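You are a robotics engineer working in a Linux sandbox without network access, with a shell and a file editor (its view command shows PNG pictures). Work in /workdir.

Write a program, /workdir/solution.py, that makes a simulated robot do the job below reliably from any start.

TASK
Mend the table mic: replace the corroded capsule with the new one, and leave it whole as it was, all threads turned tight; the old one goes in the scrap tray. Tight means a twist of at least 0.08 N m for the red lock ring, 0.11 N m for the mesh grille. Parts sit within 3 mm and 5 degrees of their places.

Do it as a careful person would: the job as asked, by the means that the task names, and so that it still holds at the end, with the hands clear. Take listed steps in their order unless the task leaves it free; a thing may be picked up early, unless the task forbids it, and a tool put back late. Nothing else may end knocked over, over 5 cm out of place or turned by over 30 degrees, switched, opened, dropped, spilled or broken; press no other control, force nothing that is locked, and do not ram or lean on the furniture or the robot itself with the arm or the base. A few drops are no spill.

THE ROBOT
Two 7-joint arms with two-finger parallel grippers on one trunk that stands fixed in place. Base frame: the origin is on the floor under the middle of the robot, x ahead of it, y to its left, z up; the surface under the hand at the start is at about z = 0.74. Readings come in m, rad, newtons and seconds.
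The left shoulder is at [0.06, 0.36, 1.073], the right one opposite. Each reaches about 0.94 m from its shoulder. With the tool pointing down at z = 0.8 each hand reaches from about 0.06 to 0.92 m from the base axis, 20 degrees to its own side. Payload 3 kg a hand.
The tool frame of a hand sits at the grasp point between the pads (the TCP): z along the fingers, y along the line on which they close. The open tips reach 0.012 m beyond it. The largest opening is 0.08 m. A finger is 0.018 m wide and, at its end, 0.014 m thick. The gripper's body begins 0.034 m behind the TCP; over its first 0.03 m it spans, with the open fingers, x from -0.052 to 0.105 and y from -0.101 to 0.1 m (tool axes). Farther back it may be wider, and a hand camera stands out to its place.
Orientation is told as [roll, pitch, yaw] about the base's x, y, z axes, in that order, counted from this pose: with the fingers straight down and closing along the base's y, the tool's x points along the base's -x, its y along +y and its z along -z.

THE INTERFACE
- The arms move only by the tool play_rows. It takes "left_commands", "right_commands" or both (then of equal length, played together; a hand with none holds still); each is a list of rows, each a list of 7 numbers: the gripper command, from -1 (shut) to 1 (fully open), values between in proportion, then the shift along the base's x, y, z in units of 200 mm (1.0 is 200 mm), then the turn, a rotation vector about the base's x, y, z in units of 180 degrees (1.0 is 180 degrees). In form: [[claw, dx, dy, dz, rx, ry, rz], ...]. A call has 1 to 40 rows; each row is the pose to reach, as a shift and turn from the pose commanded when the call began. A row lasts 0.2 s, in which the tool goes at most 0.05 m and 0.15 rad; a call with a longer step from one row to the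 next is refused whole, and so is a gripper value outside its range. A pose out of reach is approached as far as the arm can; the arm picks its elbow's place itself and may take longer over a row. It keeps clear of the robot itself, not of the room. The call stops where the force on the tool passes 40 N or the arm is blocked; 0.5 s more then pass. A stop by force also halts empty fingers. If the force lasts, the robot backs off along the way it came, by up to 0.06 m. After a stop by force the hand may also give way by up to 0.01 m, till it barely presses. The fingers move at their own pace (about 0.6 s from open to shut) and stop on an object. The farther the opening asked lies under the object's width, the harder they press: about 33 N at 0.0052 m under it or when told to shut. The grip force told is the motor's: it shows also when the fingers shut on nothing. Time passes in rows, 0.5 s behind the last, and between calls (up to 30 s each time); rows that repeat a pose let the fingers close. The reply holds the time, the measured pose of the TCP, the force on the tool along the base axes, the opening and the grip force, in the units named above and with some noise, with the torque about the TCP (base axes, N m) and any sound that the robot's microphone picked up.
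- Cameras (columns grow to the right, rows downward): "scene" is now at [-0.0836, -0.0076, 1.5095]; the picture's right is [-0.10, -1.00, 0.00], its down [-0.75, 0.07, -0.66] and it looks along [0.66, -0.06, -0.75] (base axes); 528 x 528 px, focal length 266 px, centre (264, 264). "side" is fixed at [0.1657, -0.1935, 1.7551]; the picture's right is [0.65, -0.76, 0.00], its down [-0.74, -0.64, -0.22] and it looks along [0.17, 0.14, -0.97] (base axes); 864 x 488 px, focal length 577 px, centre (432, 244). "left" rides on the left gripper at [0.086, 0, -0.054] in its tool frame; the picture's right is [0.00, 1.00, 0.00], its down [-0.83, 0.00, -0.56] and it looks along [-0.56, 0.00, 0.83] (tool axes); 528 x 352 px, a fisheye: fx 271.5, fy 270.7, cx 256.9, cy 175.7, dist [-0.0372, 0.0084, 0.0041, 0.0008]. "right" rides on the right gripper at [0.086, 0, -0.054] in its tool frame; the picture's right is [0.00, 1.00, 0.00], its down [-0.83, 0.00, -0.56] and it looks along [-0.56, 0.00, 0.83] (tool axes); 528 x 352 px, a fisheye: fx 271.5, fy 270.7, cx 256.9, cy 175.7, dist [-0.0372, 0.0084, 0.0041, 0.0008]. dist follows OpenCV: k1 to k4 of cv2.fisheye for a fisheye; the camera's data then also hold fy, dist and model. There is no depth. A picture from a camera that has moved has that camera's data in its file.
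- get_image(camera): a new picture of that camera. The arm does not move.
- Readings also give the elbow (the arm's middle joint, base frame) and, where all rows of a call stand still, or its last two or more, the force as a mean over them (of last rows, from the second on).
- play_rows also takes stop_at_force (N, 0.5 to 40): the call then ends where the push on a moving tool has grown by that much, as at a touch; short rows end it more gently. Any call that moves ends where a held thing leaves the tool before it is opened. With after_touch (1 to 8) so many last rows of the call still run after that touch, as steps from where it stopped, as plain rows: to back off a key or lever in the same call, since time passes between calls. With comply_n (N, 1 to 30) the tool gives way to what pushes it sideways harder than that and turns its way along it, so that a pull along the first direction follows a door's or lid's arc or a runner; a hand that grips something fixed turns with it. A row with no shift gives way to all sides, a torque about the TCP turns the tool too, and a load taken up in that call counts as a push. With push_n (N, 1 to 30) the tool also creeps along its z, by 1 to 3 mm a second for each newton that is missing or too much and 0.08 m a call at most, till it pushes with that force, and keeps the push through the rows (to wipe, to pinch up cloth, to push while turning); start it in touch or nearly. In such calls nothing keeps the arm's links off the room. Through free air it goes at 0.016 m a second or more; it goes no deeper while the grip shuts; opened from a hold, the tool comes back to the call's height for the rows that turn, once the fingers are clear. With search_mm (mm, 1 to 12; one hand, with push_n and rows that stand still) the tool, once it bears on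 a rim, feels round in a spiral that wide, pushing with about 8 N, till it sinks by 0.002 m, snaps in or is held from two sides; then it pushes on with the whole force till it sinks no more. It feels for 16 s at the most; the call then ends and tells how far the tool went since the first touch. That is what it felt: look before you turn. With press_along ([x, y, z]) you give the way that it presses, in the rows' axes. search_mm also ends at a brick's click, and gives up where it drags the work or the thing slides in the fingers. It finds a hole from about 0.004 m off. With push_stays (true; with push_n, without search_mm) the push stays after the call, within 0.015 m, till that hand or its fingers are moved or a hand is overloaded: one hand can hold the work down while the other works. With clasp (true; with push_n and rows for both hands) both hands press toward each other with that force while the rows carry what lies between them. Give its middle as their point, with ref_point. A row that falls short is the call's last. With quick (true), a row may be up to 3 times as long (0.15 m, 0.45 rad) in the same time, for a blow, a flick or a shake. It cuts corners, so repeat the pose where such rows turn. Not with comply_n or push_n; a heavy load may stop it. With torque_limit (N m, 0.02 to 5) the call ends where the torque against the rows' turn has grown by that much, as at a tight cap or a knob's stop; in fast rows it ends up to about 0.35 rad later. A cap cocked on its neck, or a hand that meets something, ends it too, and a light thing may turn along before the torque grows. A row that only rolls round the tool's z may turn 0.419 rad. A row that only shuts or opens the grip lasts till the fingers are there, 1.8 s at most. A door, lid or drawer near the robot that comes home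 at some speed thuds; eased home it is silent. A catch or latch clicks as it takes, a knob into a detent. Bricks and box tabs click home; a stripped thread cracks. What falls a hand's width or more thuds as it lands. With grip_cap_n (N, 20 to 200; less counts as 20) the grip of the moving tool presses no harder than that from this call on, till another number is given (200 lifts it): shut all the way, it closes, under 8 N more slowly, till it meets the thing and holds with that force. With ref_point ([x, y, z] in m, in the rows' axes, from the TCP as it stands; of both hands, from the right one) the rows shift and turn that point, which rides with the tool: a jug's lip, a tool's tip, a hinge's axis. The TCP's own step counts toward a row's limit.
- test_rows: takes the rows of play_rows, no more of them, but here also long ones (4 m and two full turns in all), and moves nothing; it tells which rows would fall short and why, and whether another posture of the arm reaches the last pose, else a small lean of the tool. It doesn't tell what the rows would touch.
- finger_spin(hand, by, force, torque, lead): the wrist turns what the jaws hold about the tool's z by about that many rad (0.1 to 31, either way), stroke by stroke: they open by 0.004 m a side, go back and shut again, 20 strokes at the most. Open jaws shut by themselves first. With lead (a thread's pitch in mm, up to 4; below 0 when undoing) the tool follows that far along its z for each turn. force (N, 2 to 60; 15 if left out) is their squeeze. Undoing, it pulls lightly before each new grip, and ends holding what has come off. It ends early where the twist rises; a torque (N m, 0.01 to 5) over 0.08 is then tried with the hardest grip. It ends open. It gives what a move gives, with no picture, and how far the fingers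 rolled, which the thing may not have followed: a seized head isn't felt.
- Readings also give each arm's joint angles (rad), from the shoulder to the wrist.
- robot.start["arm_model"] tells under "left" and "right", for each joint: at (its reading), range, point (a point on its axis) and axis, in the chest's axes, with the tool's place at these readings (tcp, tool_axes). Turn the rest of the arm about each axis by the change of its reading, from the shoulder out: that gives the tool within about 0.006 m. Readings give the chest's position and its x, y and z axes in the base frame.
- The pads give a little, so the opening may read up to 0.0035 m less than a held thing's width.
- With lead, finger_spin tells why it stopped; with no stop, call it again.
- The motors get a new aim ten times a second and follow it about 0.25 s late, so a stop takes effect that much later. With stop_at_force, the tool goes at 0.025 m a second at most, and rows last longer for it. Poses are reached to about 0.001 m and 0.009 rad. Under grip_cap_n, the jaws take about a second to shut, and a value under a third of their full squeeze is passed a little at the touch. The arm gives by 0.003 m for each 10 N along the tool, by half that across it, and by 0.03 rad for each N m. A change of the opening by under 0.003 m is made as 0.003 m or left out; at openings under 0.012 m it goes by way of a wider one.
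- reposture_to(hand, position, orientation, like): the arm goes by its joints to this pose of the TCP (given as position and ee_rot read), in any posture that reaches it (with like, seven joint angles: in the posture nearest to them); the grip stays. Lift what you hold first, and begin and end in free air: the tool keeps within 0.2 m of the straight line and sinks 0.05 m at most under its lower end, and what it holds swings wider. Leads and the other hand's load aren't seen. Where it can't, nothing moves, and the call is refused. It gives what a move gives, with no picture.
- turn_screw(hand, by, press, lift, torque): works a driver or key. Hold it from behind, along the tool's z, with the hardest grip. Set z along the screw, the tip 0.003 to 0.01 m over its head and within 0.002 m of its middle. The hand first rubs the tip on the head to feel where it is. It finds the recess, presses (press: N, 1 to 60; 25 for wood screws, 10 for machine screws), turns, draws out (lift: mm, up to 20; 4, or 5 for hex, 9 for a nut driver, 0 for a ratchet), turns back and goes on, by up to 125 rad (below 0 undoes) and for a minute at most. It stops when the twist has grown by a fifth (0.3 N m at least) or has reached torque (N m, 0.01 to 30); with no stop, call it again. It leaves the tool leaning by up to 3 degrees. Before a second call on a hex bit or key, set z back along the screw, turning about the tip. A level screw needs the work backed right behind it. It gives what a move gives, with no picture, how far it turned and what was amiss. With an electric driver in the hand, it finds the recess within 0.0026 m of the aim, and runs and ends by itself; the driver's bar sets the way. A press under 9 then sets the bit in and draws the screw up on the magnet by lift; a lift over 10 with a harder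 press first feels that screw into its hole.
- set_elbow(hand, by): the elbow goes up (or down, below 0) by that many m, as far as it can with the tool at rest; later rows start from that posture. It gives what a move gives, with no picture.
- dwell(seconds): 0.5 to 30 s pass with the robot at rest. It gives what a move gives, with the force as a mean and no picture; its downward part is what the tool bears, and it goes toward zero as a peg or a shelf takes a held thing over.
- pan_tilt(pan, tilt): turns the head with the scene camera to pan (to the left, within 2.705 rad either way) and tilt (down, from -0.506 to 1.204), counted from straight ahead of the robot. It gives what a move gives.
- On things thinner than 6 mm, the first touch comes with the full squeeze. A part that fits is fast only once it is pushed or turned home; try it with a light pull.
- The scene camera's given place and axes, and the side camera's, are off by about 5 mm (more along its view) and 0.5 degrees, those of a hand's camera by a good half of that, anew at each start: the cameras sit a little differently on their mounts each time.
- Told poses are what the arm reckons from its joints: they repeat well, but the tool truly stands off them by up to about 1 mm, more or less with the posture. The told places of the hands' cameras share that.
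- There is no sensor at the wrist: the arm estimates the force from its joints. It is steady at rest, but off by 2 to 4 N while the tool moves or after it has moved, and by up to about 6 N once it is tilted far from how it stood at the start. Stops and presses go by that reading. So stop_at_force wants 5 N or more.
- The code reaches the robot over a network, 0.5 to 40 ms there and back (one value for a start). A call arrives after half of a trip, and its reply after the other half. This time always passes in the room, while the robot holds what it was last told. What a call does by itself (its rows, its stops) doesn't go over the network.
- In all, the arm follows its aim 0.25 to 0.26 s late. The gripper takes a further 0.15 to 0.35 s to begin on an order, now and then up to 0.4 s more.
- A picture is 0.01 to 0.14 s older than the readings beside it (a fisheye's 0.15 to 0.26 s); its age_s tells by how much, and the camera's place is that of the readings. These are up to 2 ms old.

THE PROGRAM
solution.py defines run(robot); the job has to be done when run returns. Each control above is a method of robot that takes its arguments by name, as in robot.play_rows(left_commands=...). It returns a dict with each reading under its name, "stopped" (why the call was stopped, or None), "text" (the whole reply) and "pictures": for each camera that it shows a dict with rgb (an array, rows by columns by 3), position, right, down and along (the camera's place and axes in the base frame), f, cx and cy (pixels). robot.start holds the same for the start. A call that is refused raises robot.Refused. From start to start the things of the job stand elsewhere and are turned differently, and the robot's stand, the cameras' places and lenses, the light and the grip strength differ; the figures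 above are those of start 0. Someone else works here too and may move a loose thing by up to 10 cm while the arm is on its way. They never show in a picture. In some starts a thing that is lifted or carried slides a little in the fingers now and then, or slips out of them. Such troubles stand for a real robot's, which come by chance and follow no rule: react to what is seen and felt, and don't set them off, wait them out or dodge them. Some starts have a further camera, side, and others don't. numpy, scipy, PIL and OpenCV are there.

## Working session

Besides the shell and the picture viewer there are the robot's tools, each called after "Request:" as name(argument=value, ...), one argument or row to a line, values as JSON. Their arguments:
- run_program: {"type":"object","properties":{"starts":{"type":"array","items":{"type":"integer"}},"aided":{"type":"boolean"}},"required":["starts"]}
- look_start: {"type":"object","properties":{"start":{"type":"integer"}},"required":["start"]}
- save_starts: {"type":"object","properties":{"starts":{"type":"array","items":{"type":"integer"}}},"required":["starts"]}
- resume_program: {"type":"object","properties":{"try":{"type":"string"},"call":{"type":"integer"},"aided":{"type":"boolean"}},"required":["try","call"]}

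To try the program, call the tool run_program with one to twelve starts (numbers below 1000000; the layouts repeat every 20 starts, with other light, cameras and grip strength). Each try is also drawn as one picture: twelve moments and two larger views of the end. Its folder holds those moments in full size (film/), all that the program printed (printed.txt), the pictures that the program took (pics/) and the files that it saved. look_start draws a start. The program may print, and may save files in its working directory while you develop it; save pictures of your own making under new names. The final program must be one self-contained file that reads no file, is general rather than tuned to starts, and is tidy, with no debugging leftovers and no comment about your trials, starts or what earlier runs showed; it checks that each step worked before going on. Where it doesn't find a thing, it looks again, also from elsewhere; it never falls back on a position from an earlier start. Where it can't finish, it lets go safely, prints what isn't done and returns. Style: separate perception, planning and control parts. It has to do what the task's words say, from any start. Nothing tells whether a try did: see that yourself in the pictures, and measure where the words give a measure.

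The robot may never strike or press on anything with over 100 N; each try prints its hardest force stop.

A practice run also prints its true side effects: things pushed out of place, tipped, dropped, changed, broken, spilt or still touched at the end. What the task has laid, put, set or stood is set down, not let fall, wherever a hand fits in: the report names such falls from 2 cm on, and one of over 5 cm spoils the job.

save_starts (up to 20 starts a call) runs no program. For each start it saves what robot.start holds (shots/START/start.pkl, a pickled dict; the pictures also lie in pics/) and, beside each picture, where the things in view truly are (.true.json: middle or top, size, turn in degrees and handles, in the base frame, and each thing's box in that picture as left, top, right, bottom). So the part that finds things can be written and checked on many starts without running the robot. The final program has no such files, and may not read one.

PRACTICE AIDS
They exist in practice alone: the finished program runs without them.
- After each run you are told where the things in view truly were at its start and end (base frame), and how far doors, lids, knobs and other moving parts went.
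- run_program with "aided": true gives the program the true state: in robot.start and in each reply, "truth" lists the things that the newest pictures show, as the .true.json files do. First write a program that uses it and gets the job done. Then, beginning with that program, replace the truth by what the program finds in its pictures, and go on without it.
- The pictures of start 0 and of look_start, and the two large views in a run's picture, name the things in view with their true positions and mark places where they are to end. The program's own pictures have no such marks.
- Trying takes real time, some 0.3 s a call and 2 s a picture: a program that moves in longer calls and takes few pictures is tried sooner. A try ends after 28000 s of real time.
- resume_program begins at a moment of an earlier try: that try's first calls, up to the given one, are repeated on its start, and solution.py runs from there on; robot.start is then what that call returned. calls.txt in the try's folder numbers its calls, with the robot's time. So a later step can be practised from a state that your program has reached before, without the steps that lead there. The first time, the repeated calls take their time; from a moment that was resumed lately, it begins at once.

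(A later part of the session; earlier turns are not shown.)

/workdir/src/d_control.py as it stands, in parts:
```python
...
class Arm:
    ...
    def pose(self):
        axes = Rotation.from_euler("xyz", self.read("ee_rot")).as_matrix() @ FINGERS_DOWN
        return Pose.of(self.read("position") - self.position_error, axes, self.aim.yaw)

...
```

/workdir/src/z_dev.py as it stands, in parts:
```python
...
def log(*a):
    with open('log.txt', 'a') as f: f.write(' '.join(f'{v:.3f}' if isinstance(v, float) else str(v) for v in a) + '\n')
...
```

Request:
run_program(
  starts=[178,162,171,173,166,168,170,177],
  aided=true,
)

```text
start 178: the program ran to its end; ended at 1030 s after 591 calls; force stops 0; side effects: none; picture: runs/026_start178/film.png
truly, at the start (base frame, m): new capsule middle [0.413, -0.186, 0.76], turned -12.0 degrees; mesh grille middle [0.32, -0.045, 0.868], turned -90.0 degrees; scrap tray top [0.475, 0.285, 0.753], turned -90.0 degrees; microphone leaflet middle [0.675, 0.075, 0.873], turned -90.0 degrees; scrap tray middle [0.475, 0.285, 0.76], turned -90.0 degrees
truly, at the end (base frame, m): new capsule middle [0.32, -0.046, 0.86], turned -53.0 degrees; mesh grille middle [0.32, -0.046, 0.868], turned 144.0 degrees; corroded capsule middle [0.476, 0.284, 0.771], turned -90.0 degrees; scrap tray top [0.475, 0.284, 0.753], turned -90.0 degrees; cooler power button middle [0.589, -0.663, 0.76], slid to -0.0 (shut 0.0, open 0.001); cooler speed button middle [0.618, -0.632, 0.76], slid to -0.0 (shut 0.0, open 0.001); scrap tray middle [0.475, 0.284, 0.76], turned -90.0 degrees; teal band t-shirt middle [0.628, 0.669, 0.776], its own corners (two of the hem, then the upper outer ends) [[0.623, 0.748, 0.745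], [0.631, 0.676, 0.745], [0.529, 0.619, 0.745], [0.704, 0.723, 0.745]], the middle of its top edge [0.605, 0.585, 0.749], 21% lying open; cooler cool button middle [0.648, -0.6, 0.76], slid to -0.0 (shut 0.0, open 0.001); shirt basket middle [0.618, 0.672, 0.785], turned 180.0 degrees; cooler swing button middle [0.677, -0.569, 0.76], slid to -0.0 (shut 0.0, open 0.001)
truly, parts that move: cooler power button slides from 0 (shut) to 1 (open) mm: -0 at the start, -0 to -0 on the way, -0 at the end; cooler speed button slides from 0 (shut) to 1 (open) mm: -0 at the start, -0 to -0 on the way, -0 at the end; cooler cool button slides from 0 (shut) to 1 (open) mm: -0 at the start, -0 to -0 on the way, -0 at the end; cooler swing button slides from 0 (shut) to 1 (open) mm: -0 at the start, -0 to -0 on the way, -0 at the end; seventh cooler louvre turns from 0 (shut) to 35 (open) degrees: 0 at the start, 0 to 0 on the way, 0 at the end
Setback: the grille slipped out of the fingers
Setback: the fingers did not close on the grille
Setback: the foam slipped out of the fingers
Setback: the ring slipped out of the fingers
The ring is tight at 0.41 N m.
Setback: the foam slipped out of the fingers
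Setback: the foam slipped out of the fingers
Setback: the foam slipped out of the fingers
Setback: the foam had to be moved for a better grip
Setback: the foam slipped out of the fingers
Setback: the grille had to be moved for a better grip
The grille is tight at 0.57 N m.
The mic is mended.

start 162: the program ran to its end; ended at 1365 s after 920 calls; force stops 0; side effects: mic board is still touched; mic foam is still touched; picture: runs/026_start162/film.png
truly, at the start (base frame, m): new capsule middle [0.414, -0.297, 0.76], turned 146.0 degrees; mesh grille middle [0.32, -0.145, 0.868], turned -90.0 degrees; scrap tray top [0.475, 0.185, 0.753], turned -90.0 degrees; microphone leaflet middle [0.675, -0.025, 0.873], turned -90.0 degrees; table mic middle [0.32, -0.145, 0.8], turned -90.0 degrees; blue project board middle [0.38, -0.025, 0.75], turned -90.0 degrees; scrap tray middle [0.475, 0.185, 0.76], turned -90.0 degrees
truly, at the end (base frame, m): yellow foam liner middle [0.296, 0.169, 0.764], turned 119.0 degrees; new capsule middle [0.32, -0.146, 0.86], turned 162.0 degrees; red lock ring middle [0.32, -0.146, 0.852], turned -23.0 degrees; mesh grille middle [0.433, -0.01, 0.783], turned -23.0 degrees; corroded capsule middle [0.474, 0.185, 0.771], turned -88.0 degrees; scrap tray top [0.475, 0.185, 0.753], turned -90.0 degrees; scrap tray middle [0.475, 0.185, 0.76], turned -90.0 degrees; blue project board middle [0.38, -0.025, 0.75], turned -90.0 degrees; table mic middle [0.32, -0.146, 0.8], turned -88.0 degrees; teal band t-shirt middle [0.627, 0.569, 0.776], its own corners (two of the hem, then the upper outer ends) [[0.623, 0.648, 0.745], [0.631, 0.576, 0.745], [0.529, 0.52, 0.745], [0.704, 0.624, 0.745]], the middle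 of its top edge [0.604, 0.485, 0.749], 21% lying open; shirt basket middle [0.618, 0.572, 0.785], turned 180.0 degrees; microphone leaflet middle [0.675, -0.025, 0.873], turned -90.0 degrees
truly, parts that move: cooler cool button slides from 0 (shut) to 1 (open) mm: -0 at the start, -0 to -0 on the way, -0 at the end; cooler speed button slides from 0 (shut) to 1 (open) mm: -0 at the start, -0 to -0 on the way, -0 at the end; cooler swing button slides from 0 (shut) to 1 (open) mm: -0 at the start, -0 to -0 on the way, -0 at the end; seventh cooler louvre turns from 0 (shut) to 35 (open) degrees: 0 at the start, 0 to 0 on the way, 0 at the end
Setback: the new capsule slipped out of the fingers
Setback: the new capsule had to be moved for a better grip
Setback: no pose for the next step is within reach
Setback: no pose for the next step is within reach
The ring is tight at 0.23 N m.
Setback: the foam slipped out of the fingers
Setback: the foam slipped out of the fingers
Setback: the foam slipped out of the fingers
Setback: the foam slipped out of the fingers
Setback: the foam did not meet the ground
Setback: the foam did not meet the ground
Setback: the foam did not meet the ground
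Setback: the foam did not meet the ground
Setback: the foam did not meet the ground
Setback: the foam did not meet the ground
Setback: the foam did not meet the ground
Setback: the foam did not meet the ground
Setback: the foam did not meet the ground
Setback: the foam did not meet the ground
Not done: the foam has not been fitted; the grille has not been fitted.

start 171: the program ran to its end; ended at 732 s after 463 calls; force stops 12, the hardest at 42 N; side effects: mic body was pushed out of place; mic new is still touched; picture: runs/026_start171/film.png
truly, at the start (base frame, m): new capsule middle [0.632, -0.15, 0.76], turned 146.0 degrees; mesh grille middle [0.47, 0.005, 0.868], turned -90.0 degrees; scrap tray top [0.625, 0.335, 0.753], turned -90.0 degrees; blue project board middle [0.53, 0.125, 0.75], turned -90.0 degrees; scrap tray middle [0.625, 0.335, 0.76], turned -90.0 degrees; table mic middle [0.47, 0.005, 0.8], turned -90.0 degrees; microphone leaflet middle [0.825, 0.125, 0.873], turned -90.0 degrees
truly, at the end (base frame, m): yellow foam liner middle [0.533, 0.365, 0.764], turned 23.0 degrees; new capsule middle [0.478, -0.12, 0.86], turned 128.0 degrees; red lock ring middle [0.535, 0.264, 0.756], turned 77.0 degrees; mesh grille middle [0.545, 0.101, 0.783], turned 110.0 degrees; scrap tray top [0.625, 0.335, 0.753], turned -90.0 degrees; table mic middle [0.478, -0.12, 0.8], turned -123.0 degrees; blue project board middle [0.53, 0.125, 0.75], turned -90.0 degrees; microphone leaflet middle [0.825, 0.125, 0.873], turned -90.0 degrees; scrap tray middle [0.625, 0.335, 0.76], turned -90.0 degrees
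truly, parts that move: seventh cooler louvre turns from 0 (shut) to 35 (open) degrees: 0 at the start, 0 to 0 on the way, 0 at the end; sixth cooler louvre turns from 0 (shut) to 35 (open) degrees: 0 at the start, 0 to 0 on the way, 0 at the end
Setback: the grille slipped out of the fingers
Setback: the grille slipped out of the fingers
Setback: the ring slipped out of the fingers
Setback: the old capsule slipped out of the fingers
Setback: the old capsule is no longer as it was
Setback: the old capsule slipped out of the fingers
Setback: the new capsule had to be moved for a better grip
Setback: the new capsule is not to be seen in the hand
Setback: the right hand was stopped in row 4 (right hand): the force on the tool passed its limit at 42 N (the readings are from after the stop); the commanded pose is now the measured one
Setback: the right hand was stopped in row 4 (right hand): the force on the tool passed its limit at 40 N (the readings are from after the stop); the commanded pose is now the measured one
Setback: the right hand was stopped in row 4 (right hand): the force on the tool passed its limit at 40 N (the readings are from after the stop); the commanded pose is now the measured one
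Setback: the right hand was stopped in row 4 (right hand): the force on the tool passed its limit at 40 N (the readings are from after the stop); the commanded pose is now the measured one
Setback: the right hand was stopped in row 4 (right hand): the force on the tool passed its limit at 40 N (the readings are from after the stop); the commanded pose is now the measured one
Setback: the right hand was stopped in row 4 (right hand): the force on the tool passed its limit at 40 N (the readings are from after the stop); the commanded pose is now the measured one
Setback: the right hand was stopped in row 4 (right hand): the force on the tool passed its limit at 40 N (the readings are from after the stop); the commanded pose is now the measured one
Setback: the right hand was stopped in row 4 (right hand): the force on the tool passed its limit at 40 N (the readings are from after the stop); the commanded pose is now the measured one
Setback: the right hand was stopped in row 5 (right hand): the force on the tool passed its limit at 41 N (the readings are from after the stop); the commanded pose is now the measured one
Setback: the right hand was stopped in row 4 (right hand): the force on the tool passed its limit at 40 N (the readings are from after the stop); the commanded pose is now the measured one
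Setback: the new capsule slipped out of the fingers
Not done: the new capsule has not been fitted; the ring has not been fitted; the foam has not been fitted; the grille has not been fitted.

start 173: the program ran to its end; ended at 961 s after 567 calls; force stops 0; side effects: none; picture: runs/026_start173/film.png
truly, at the start (base frame, m): new capsule middle [0.454, -0.144, 0.76], turned -109.0 degrees; mesh grille middle [0.32, 0.005, 0.868], turned -90.0 degrees; scrap tray top [0.475, 0.335, 0.753], turned -90.0 degrees; scrap tray middle [0.475, 0.335, 0.76], turned -90.0 degrees; microphone leaflet middle [0.675, 0.125, 0.873], turned -90.0 degrees; blue project board middle [0.38, 0.125, 0.75], turned -90.0 degrees; table mic middle [0.32, 0.005, 0.8], turned -90.0 degrees
truly, at the end (base frame, m): new capsule middle [0.323, 0.015, 0.86], turned 52.0 degrees; mesh grille middle [0.323, 0.015, 0.868], turned 23.0 degrees; corroded capsule middle [0.465, 0.337, 0.771], turned -60.0 degrees; scrap tray top [0.475, 0.335, 0.753], turned -90.0 degrees; scrap tray middle [0.475, 0.335, 0.76], turned -90.0 degrees; cooler power button middle [0.589, -0.613, 0.76], slid to -0.0 (shut 0.0, open 0.001); cooler speed button middle [0.618, -0.581, 0.76], slid to -0.0 (shut 0.0, open 0.001); cooler cool button middle [0.648, -0.55, 0.76], slid to -0.0 (shut 0.0, open 0.001); cooler swing button middle [0.677, -0.519, 0.76], slid to -0.0 (shut 0.0, open 0.001); teal band t-shirt middle [0.627, 0.719, 0.776], its own corners (two of the hem, then the upper outer ends) [[0.623, 0.798, 0.745], [0.631, 0.726, 0.745], [0.529, 0.67, 0.745], [0.704, 0.774, 0.745]], the middle of its top edge [0.604, 0.635, 0.749], 21% lying open; shirt basket middle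 [0.618, 0.722, 0.785], turned 180.0 degrees
truly, parts that move: cooler cool button slides from 0 (shut) to 1 (open) mm: -0 at the start, -0 to -0 on the way, -0 at the end; cooler swing button slides from 0 (shut) to 1 (open) mm: -0 at the start, -0 to -0 on the way, -0 at the end; cooler power button slides from 0 (shut) to 1 (open) mm: -0 at the start, -0 to -0 on the way, -0 at the end; cooler speed button slides from 0 (shut) to 1 (open) mm: -0 at the start, -0 to -0 on the way, -0 at the end; seventh cooler louvre turns from 0 (shut) to 35 (open) degrees: 0 at the start, 0 to 0 on the way, 0 at the end; sixth cooler louvre turns from 0 (shut) to 35 (open) degrees: 0 at the start, 0 to 0 on the way, 0 at the end
Setback: the grille slipped out of the fingers
Setback: the ring slipped out of the fingers
Setback: the old capsule slipped out of the fingers
Setback: the old capsule slipped out of the fingers
Setback: the old capsule slipped out of the fingers
The ring is tight at 0.31 N m.
The grille is tight at 0.52 N m.
The mic is mended.

start 166: the program ran to its end; ended at 745 s after 426 calls; force stops 0; side effects: none; picture: runs/026_start166/film.png
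truly, at the start (base frame, m): new capsule middle [0.659, -0.284, 0.76], turned -43.0 degrees; mesh grille middle [0.52, -0.195, 0.868], turned -90.0 degrees; scrap tray top [0.675, 0.135, 0.753], turned -90.0 degrees; scrap tray middle [0.675, 0.135, 0.76], turned -90.0 degrees; blue project board middle [0.58, -0.075, 0.75], turned -90.0 degrees; table mic middle [0.52, -0.195, 0.8], turned -90.0 degrees; microphone leaflet middle [0.875, -0.075, 0.873], turned -90.0 degrees
truly, at the end (base frame, m): new capsule middle [0.519, -0.195, 0.86], turned -70.0 degrees; mesh grille middle [0.519, -0.195, 0.868], turned -33.0 degrees; corroded capsule middle [0.678, 0.138, 0.771], turned -90.0 degrees; scrap tray top [0.675, 0.135, 0.753], turned -90.0 degrees
Setback: the grille slipped out of the fingers
Setback: the old capsule slipped out of the fingers
Setback: the ring slipped out of the fingers
The ring is tight at 0.23 N m.
The grille is tight at 0.25 N m.
The mic is mended.

start 168: the program ran to its end; ended at 1358 s after 808 calls; force stops 0; side effects: none; picture: runs/026_start168/film.png
truly, at the start (base frame, m): new capsule middle [0.465, -0.192, 0.76], turned 116.0 degrees; mesh grille middle [0.32, -0.095, 0.868], turned -90.0 degrees; scrap tray top [0.475, 0.235, 0.753], turned -90.0 degrees; microphone leaflet middle [0.675, 0.025, 0.873], turned -90.0 degrees; scrap tray middle [0.475, 0.235, 0.76], turned -90.0 degrees; cooler swing button middle [0.677, -0.619, 0.76], slid to -0.0 (shut 0.0, open 0.001); blue project board middle [0.38, 0.025, 0.75], turned -90.0 degrees
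truly, at the end (base frame, m): yellow foam liner middle [0.377, 0.167, 0.764], turned -88.0 degrees; new capsule middle [0.465, -0.192, 0.76], turned 116.0 degrees; mesh grille middle [0.389, 0.003, 0.77], turned -37.0 degrees; corroded capsule middle [0.32, -0.094, 0.86], turned -36.0 degrees; scrap tray top [0.475, 0.235, 0.753], turned -90.0 degrees; teal band t-shirt middle [0.627, 0.619, 0.776], its own corners (two of the hem, then the upper outer ends) [[0.623, 0.698, 0.745], [0.631, 0.626, 0.745], [0.529, 0.57, 0.745], [0.704, 0.674, 0.745]], the middle of its top edge [0.604, 0.535, 0.749], 21% lying open; shirt basket middle [0.618, 0.622, 0.785], turned 180.0 degrees; cooler speed button middle [0.618, -0.681, 0.76], slid to -0.0 (shut 0.0, open 0.001); cooler power button middle [0.589, -0.713, 0.76], slid to -0.0 (shut 0.0, open 0.001); cooler cool button middle [0.648, -0.65, 0.76], slid to -0.0 (shut 0.0, open 0.001); cooler swing button middle [0.677, -0.619, 0.76], slid to -0.0 (shut 0.0, open 0.001); scrap tray middle [0.475, 0.235, 0.76], turned -90.0 degrees
truly, parts that move: cooler swing button slides from 0 (shut) to 1 (open) mm: -0 at the start, -0 to -0 on the way, -0 at the end; cooler cool button slides from 0 (shut) to 1 (open) mm: -0 at the start, -0 to -0 on the way, -0 at the end; cooler speed button slides from 0 (shut) to 1 (open) mm: -0 at the start, -0 to -0 on the way, -0 at the end; cooler power button slides from 0 (shut) to 1 (open) mm: -0 at the start, -0 to -0 on the way, -0 at the end
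Setback: the grille slipped out of the fingers
Setback: no pose for the next step is within reach
Setback: no pose for the next step is within reach
Setback: the foam slipped out of the fingers
Setback: the ring slipped out of the fingers
Setback: the ring slipped out of the fingers
Setback: the ring is not to be found
Setback: the ring is not to be found
Setback: the ring is not to be found
Setback: the ring is not to be found
Setback: the ring is not to be found
Setback: the ring is not to be found
Setback: the ring is not to be found
Not done: the old capsule is not in the tray; the new capsule has not been fitted; the ring has not been fitted; the foam has not been fitted; the grille has not been fitted.

start 170: the program ran to its end; ended at 712 s after 393 calls; force stops 0; side effects: mic old was dropped, not set down; picture: runs/026_start170/film.png
truly, at the start (base frame, m): new capsule middle [0.479, -0.105, 0.76], turned -49.0 degrees; mesh grille middle [0.37, 0.005, 0.868], turned -90.0 degrees; scrap tray top [0.525, 0.335, 0.753], turned -90.0 degrees; scrap tray middle [0.525, 0.335, 0.76], turned -90.0 degrees; microphone leaflet middle [0.725, 0.125, 0.873], turned -90.0 degrees; blue project board middle [0.43, 0.125, 0.75], turned -90.0 degrees; table mic middle [0.37, 0.005, 0.8], turned -90.0 degrees
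truly, at the end (base frame, m): yellow foam liner middle [0.429, 0.355, 0.764], turned -91.0 degrees; new capsule middle [0.478, -0.106, 0.76], turned -99.0 degrees; red lock ring middle [0.429, 0.254, 0.756], turned -38.0 degrees; mesh grille middle [0.506, 0.128, 0.783], turned -38.0 degrees; corroded capsule middle [0.399, 0.134, 0.76], turned 24.0 degrees; scrap tray top [0.525, 0.335, 0.753], turned -90.0 degrees; scrap tray middle [0.525, 0.335, 0.76], turned -90.0 degrees; cooler power button middle [0.639, -0.613, 0.76], slid to -0.0 (shut 0.0, open 0.001); cooler speed button middle [0.668, -0.581, 0.76], slid to -0.0 (shut 0.0, open 0.001); cooler cool button middle [0.698, -0.55, 0.76], slid to -0.0 (shut 0.0, open 0.001)
truly, parts that move: cooler power button slides from 0 (shut) to 1 (open) mm: -0 at the start, -0 to -0 on the way, -0 at the end; cooler speed button slides from 0 (shut) to 1 (open) mm: -0 at the start, -0 to -0 on the way, -0 at the end; cooler cool button slides from 0 (shut) to 1 (open) mm: -0 at the start, -0 to -0 on the way, -0 at the end
Setback: the grille slipped out of the fingers
Setback: the fingers did not close on the grille
Setback: the fingers did not close on the grille
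Setback: the fingers did not close on the grille
Setback: the foam slipped out of the fingers
Setback: the old capsule slipped out of the fingers
Setback: the old capsule is no longer as it was
Setback: the old capsule is no longer as it was
Setback: the old capsule is no longer as it was
Setback: the old capsule is no longer as it was
Setback: the old capsule is no longer as it was
Setback: the old capsule is no longer as it was
Setback: the old capsule is no longer as it was
Not done: the old capsule is not in the tray; the new capsule has not been fitted; the ring has not been fitted; the foam has not been fitted; the grille has not been fitted.

start 177: the program ran to its end; ended at 745 s after 443 calls; force stops 0; side effects: none; picture: runs/026_start177/film.png
truly, at the start (base frame, m): new capsule middle [0.534, -0.183, 0.76], turned -90.0 degrees; mesh grille middle [0.37, -0.095, 0.868], turned -90.0 degrees; scrap tray top [0.525, 0.235, 0.753], turned -90.0 degrees; microphone leaflet middle [0.725, 0.025, 0.873], turned -90.0 degrees; scrap tray middle [0.525, 0.235, 0.76], turned -90.0 degrees; blue project board middle [0.43, 0.025, 0.75], turned -90.0 degrees
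truly, at the end (base frame, m): yellow foam liner middle [0.434, 0.271, 0.764], turned -88.0 degrees; new capsule middle [0.422, -0.148, 0.76], turned 44.0 degrees; red lock ring middle [0.381, 0.194, 0.756], turned -27.0 degrees; mesh grille middle [0.461, 0.067, 0.783], turned -28.0 degrees; corroded capsule middle [0.532, 0.238, 0.771], turned -29.0 degrees; scrap tray top [0.525, 0.235, 0.753], turned -90.0 degrees; teal band t-shirt middle [0.677, 0.619, 0.776], its own corners (two of the hem, then the upper outer ends) [[0.673, 0.698, 0.745], [0.681, 0.626, 0.745], [0.579, 0.57, 0.745], [0.754, 0.674, 0.745]], the middle of its top edge [0.654, 0.535, 0.749], 21% lying open; shirt basket middle [0.668, 0.622, 0.785], turned 180.0 degrees; cooler power button middle [0.639, -0.713, 0.76], slid to -0.0 (shut 0.0, open 0.001); scrap tray middle [0.525, 0.235, 0.76], turned -90.0 degrees; cooler speed button middle [0.668, -0.681, 0.76], slid to -0.0 (shut 0.0, open 0.001)
truly, parts that move: cooler power button slides from 0 (shut) to 1 (open) mm: -0 at the start, -0 to -0 on the way, -0 at the end; cooler speed button slides from 0 (shut) to 1 (open) mm: -0 at the start, -0 to -0 on the way, -0 at the end
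Setback: the ring slipped out of the fingers
Setback: the old capsule slipped out of the fingers
Setback: the new capsule slipped out of the fingers
Setback: the new capsule slipped out of the fingers
Setback: the fingers did not close on the new capsule
Setback: the fingers did not close on the new capsule
Setback: the fingers did not close on the new capsule
Setback: the fingers did not close on the new capsule
Setback: the fingers did not close on the new capsule
Setback: the fingers did not close on the new capsule
Setback: the fingers did not close on the new capsule
Not done: the new capsule has not been fitted; the ring has not been fitted; the foam has not been fitted; the grille has not been fitted.
```

```bash
cd /workdir; cat > dev/l3.sh <<'EOF'
#!/bin/bash
# l3.sh run k before after keep : compact lines round the k-th setback, with finder notes of one part only
n=$(grep -n '!!!!!' /workdir/runs/$1/log.txt | sed -n "$2p" | cut -d: -f1)
sed -n "$((n-$3)),$((n+$4))p" /workdir/runs/$1/log.txt | awk -v k="$5" '/^(nest|mic|foam|grille|ring|old capsule|new capsule) [\[0-9]/ { if (index($0,k)!=1 || $0==last) next; last=$0 } /test_rows every/ {next} {print}' | sed "s/; the commanded pose.*//; s/{'stop_at_force': 7.0}/SF/; s/F \[[^]]*\] Tz [^ ]*//; s/(left hand)://; s/(right hand)://; s/the force on the tool changed by as much as was asked/force/; s/\.0,/,/g; s/\.0\]/]/g; s/cpu .*//" | cut -c1-${6:-140}
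EOF
chmod +x dev/l3.sh; echo 171; dev/l3.sh 026_start171 8 42 6 "new cap"; echo 162; dev/l3.sh 026_start162 9 32 3 foam
```

```text
171
#361 626.6 r 3 [0.4805, 0.0004, 0.8894] [119.9, -76.1, -0.1]  w 0.0156 g 43.9   
#362 627.8 r 3 [0.4794, 0.0003, 0.8897] [120.4, -76.1, -0.1]  w 0.0156 g 44.0   
#363 628.9 r 3 [0.4793, 0.0003, 0.8897] [119, -75.6, 0.9]  w 0.0156 g 44.6   
#364 pic x063 right 
      T new capsule [0.476, 0.006, 0.882] yaw -53.0 tilt 0
#365 pic x064 left 
mating 0.437 [0.677 0.692] [ -3.029  -0.677 115.518  -3.032   1.969 116.23 ] [-0.975  1.838 -0.297]
   CHECK part-mic est [ -3.722   0.777 133.729] tilt 0.3 true (array([ -4.,   1., 133.]), 0)
#366 632.1 r 3 [0.4831, -0.0008, 0.8889] [119.9, -75.9, 0.2]  w 0.0156 g 43.5   
#367 pic x065 right 
      T new capsule [0.48, 0.005, 0.881] yaw -53.0 tilt 0
#368 pic x066 left 
mating 0.461 [0.681 0.695] [  0.368  -1.435 114.792  -0.106  -0.125 115.492] [-0.726  1.304 -0.234]
   CHECK part-mic est [ -0.218  -0.506 132.992] tilt 0.5 true (array([  0.,   0., 132.]), 0)
INJECT new capsule [ 0.483 -0.     0.889]
#369 636.0 r 5 [0.4842, -0.0006, 0.8886] [119, -75.5, 1.1]  w 0.0226 g 0.1   
#370 637.7 r 4 [0.4841, -0.0006, 0.8887] [119, -75.5, 1.2]  w 0.0154 g 44.1   
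#371 638.9 r 3 [0.4835, -0.0002, 0.8889] [119.2, -75.3, 0.9]  w 0.0154 g 43.5   
#372 639.8 r 2 [0.483, -0.0004, 0.8871] [119.1, -75.4, 1]  w 0.0154 g 43.8 SF ['heard: snap', "stopped in row 2  force
#373 641.2 r 6 [0.4829, -0.0005, 0.8871] [119.6, -75.5, 0.5]  w 0.0154 g 43.8 SF ["stopped in row 4  force
#374 642.4 r 3 [0.483, -0.0003, 0.8872] [120, -75.4, 0.6]  w 0.0154 g 44.6   
#375 643.5 r 3 [0.4835, 0.0002, 0.8875] [119.1, -75.2, 1.1]  w 0.0154 g 43.7   
#376 644.6 r 3 [0.4836, 0.0006, 0.8888] [119.5, -75.2, 0.6]  w 0.0154 g 44.2   
#377 pic x067 right 
      T new capsule [0.48, 0.006, 0.862] yaw -53.0 tilt 1
      T table mic [0.48, 0.006, 0.802] yaw 57.0 tilt 1
#378 pic x068 left 
mating 0.151 [0.646 0.532] [ -5.894   9.068 101.729  -7.782  13.169 105.755] [-2.778  4.993  1.403]
   CHECK part-mic est [ -6.225   9.462 122.842] tilt 12.5 true (array([  0.,   0., 113.]), 1)
#379 648.0 r 4 [0.4881, -0.0057, 0.9031] [119, -63.1, 1.6]  w 0.0154 g 43.9   
#380 649.1 r 3 [0.4876, -0.0053, 0.902] [119, -63.1, 1.6]  w 0.0154 g 44.2   
#381 pic x069 right 
      T new capsule [0.486, -0.002, 0.874] yaw -52.0 tilt 1
      T table mic [0.485, -0.002, 0.814] yaw 58.0 tilt 1
#382 pic x070 left 
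!!!!! the new capsule is not to be seen in the hand
#384 650.7 l 4 [0.5485, 0.1286, 0.9483] [-119.6, -41.9, -0.4]  w 0.08 g 0.1   
#386 655.3 l 20 [0.4226, 0.5098, 1.0925] [0.2, 0.1, 0.2]  w 0.08 g 0.2   
#387 657.0 r 6 [0.4884, -0.0048, 0.9528] [119, -63.1, 1.5]  w 0.0154 g 43.9   
#389 664.1 r 30 [0.4849, -0.1342, 0.9] [-59.9, 22.2, 0.2]  w 0.0154 g 43.6   
#390 pic x071 right 
      T new capsule [0.478, -0.123, 0.876] yaw 129.0 tilt 0
162
foam [(1.1, [0, 0, -1]), (1.2, [-0.5, 0.9, 0]), (1.2, [-0.3, 0.9, 0]), (1.2, [-0.6, 0.8, -0]), (1.8, [0, 0, 1])]
#825 1208.0 l 10 [0.3551, -0.041, 0.9148] [0, 20, 0.2]  w 0.08 g 0.0   
#826 pic x086 left 
foam [(1.6, [0, 0, 1]), (1.6, [0, 0, 1])]
foam [(1.6, [0, 0, 1])]
===== put_on ['foam']
#828 1215.2 l 19 [0.4215, 0.5098, 1.0941] [0.1, 0.2, 0.1]  w 0.08 g 0.1   
#830 1220.3 r 23 [0.3171, -0.0017, 0.8084] [120, 53.9, -0.1]  w 0.08 g 0.2   
#831 1221.5 r 1 [0.3171, -0.0017, 0.8084] [120, 53.9, -0.1]  w 0.0481 g 0.1   
#832 pic x087 right 
foam [(2.1, [0, 0, 1]), (2.1, [0, 0, 1])]
#834 1224.9 r 3 [0.3174, -0.0022, 0.8085] [120, 53.9, -0.1]  w 0.0481 g 0.1   
#835 1227.8 r 12 [0.3395, -0.0416, 0.7762] [120, 53.9, -0.1]  w 0.0481 g 0.0 SF  
#836 1228.9 r 1 [0.3395, -0.0409, 0.7755] [120, 53.9, 0]  w 0.0304 g 1.1   
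#837 1229.8 r 2 [0.3396, -0.0408, 0.7756] [120, 53.9, -0.1]  w 0.0302 g 0.6   
#838 1232.2 r 9 [0.3397, -0.0417, 0.9275] [120, 53.8, -0.1]  w 0.0302 g 0.9   
#840 1239.1 r 23 [0.2971, 0.169, 0.9278] [-30.4, 54.2, -0.4]  w 0.0302 g 0.9   
#841 pic x088 right 
      T yellow foam liner [0.296, 0.169, 0.917] yaw 119.0 tilt 1
in hand 0.809
#843 1241.4 r 3 [0.297, 0.169, 0.9278] [-30.4, 54.2, -0.4]  w 0.0302 g 1.3   
#844 1243.3 r 7 [0.2973, 0.1684, 0.7942] [-30, 53.9, 0]  w 0.0302 g 1.1   
#845 1246.8 r 15 [0.298, 0.1682, 0.7652] [-30, 53.9, 0.1]  w 0.0304 g 1.6 SF  
!!!!! the foam did not meet the ground
#846 1250.7 r 17 [0.2975, 0.1679, 0.9267] [-30.1, 53.9, -0.1]  w 0.0302 g 0.8   
#848 1252.0 r 3 [0.2975, 0.1682, 0.9275] [-30.1, 53.9, -0.1]  w 0.0302 g 1.4   
#849 pic x089 right 
```

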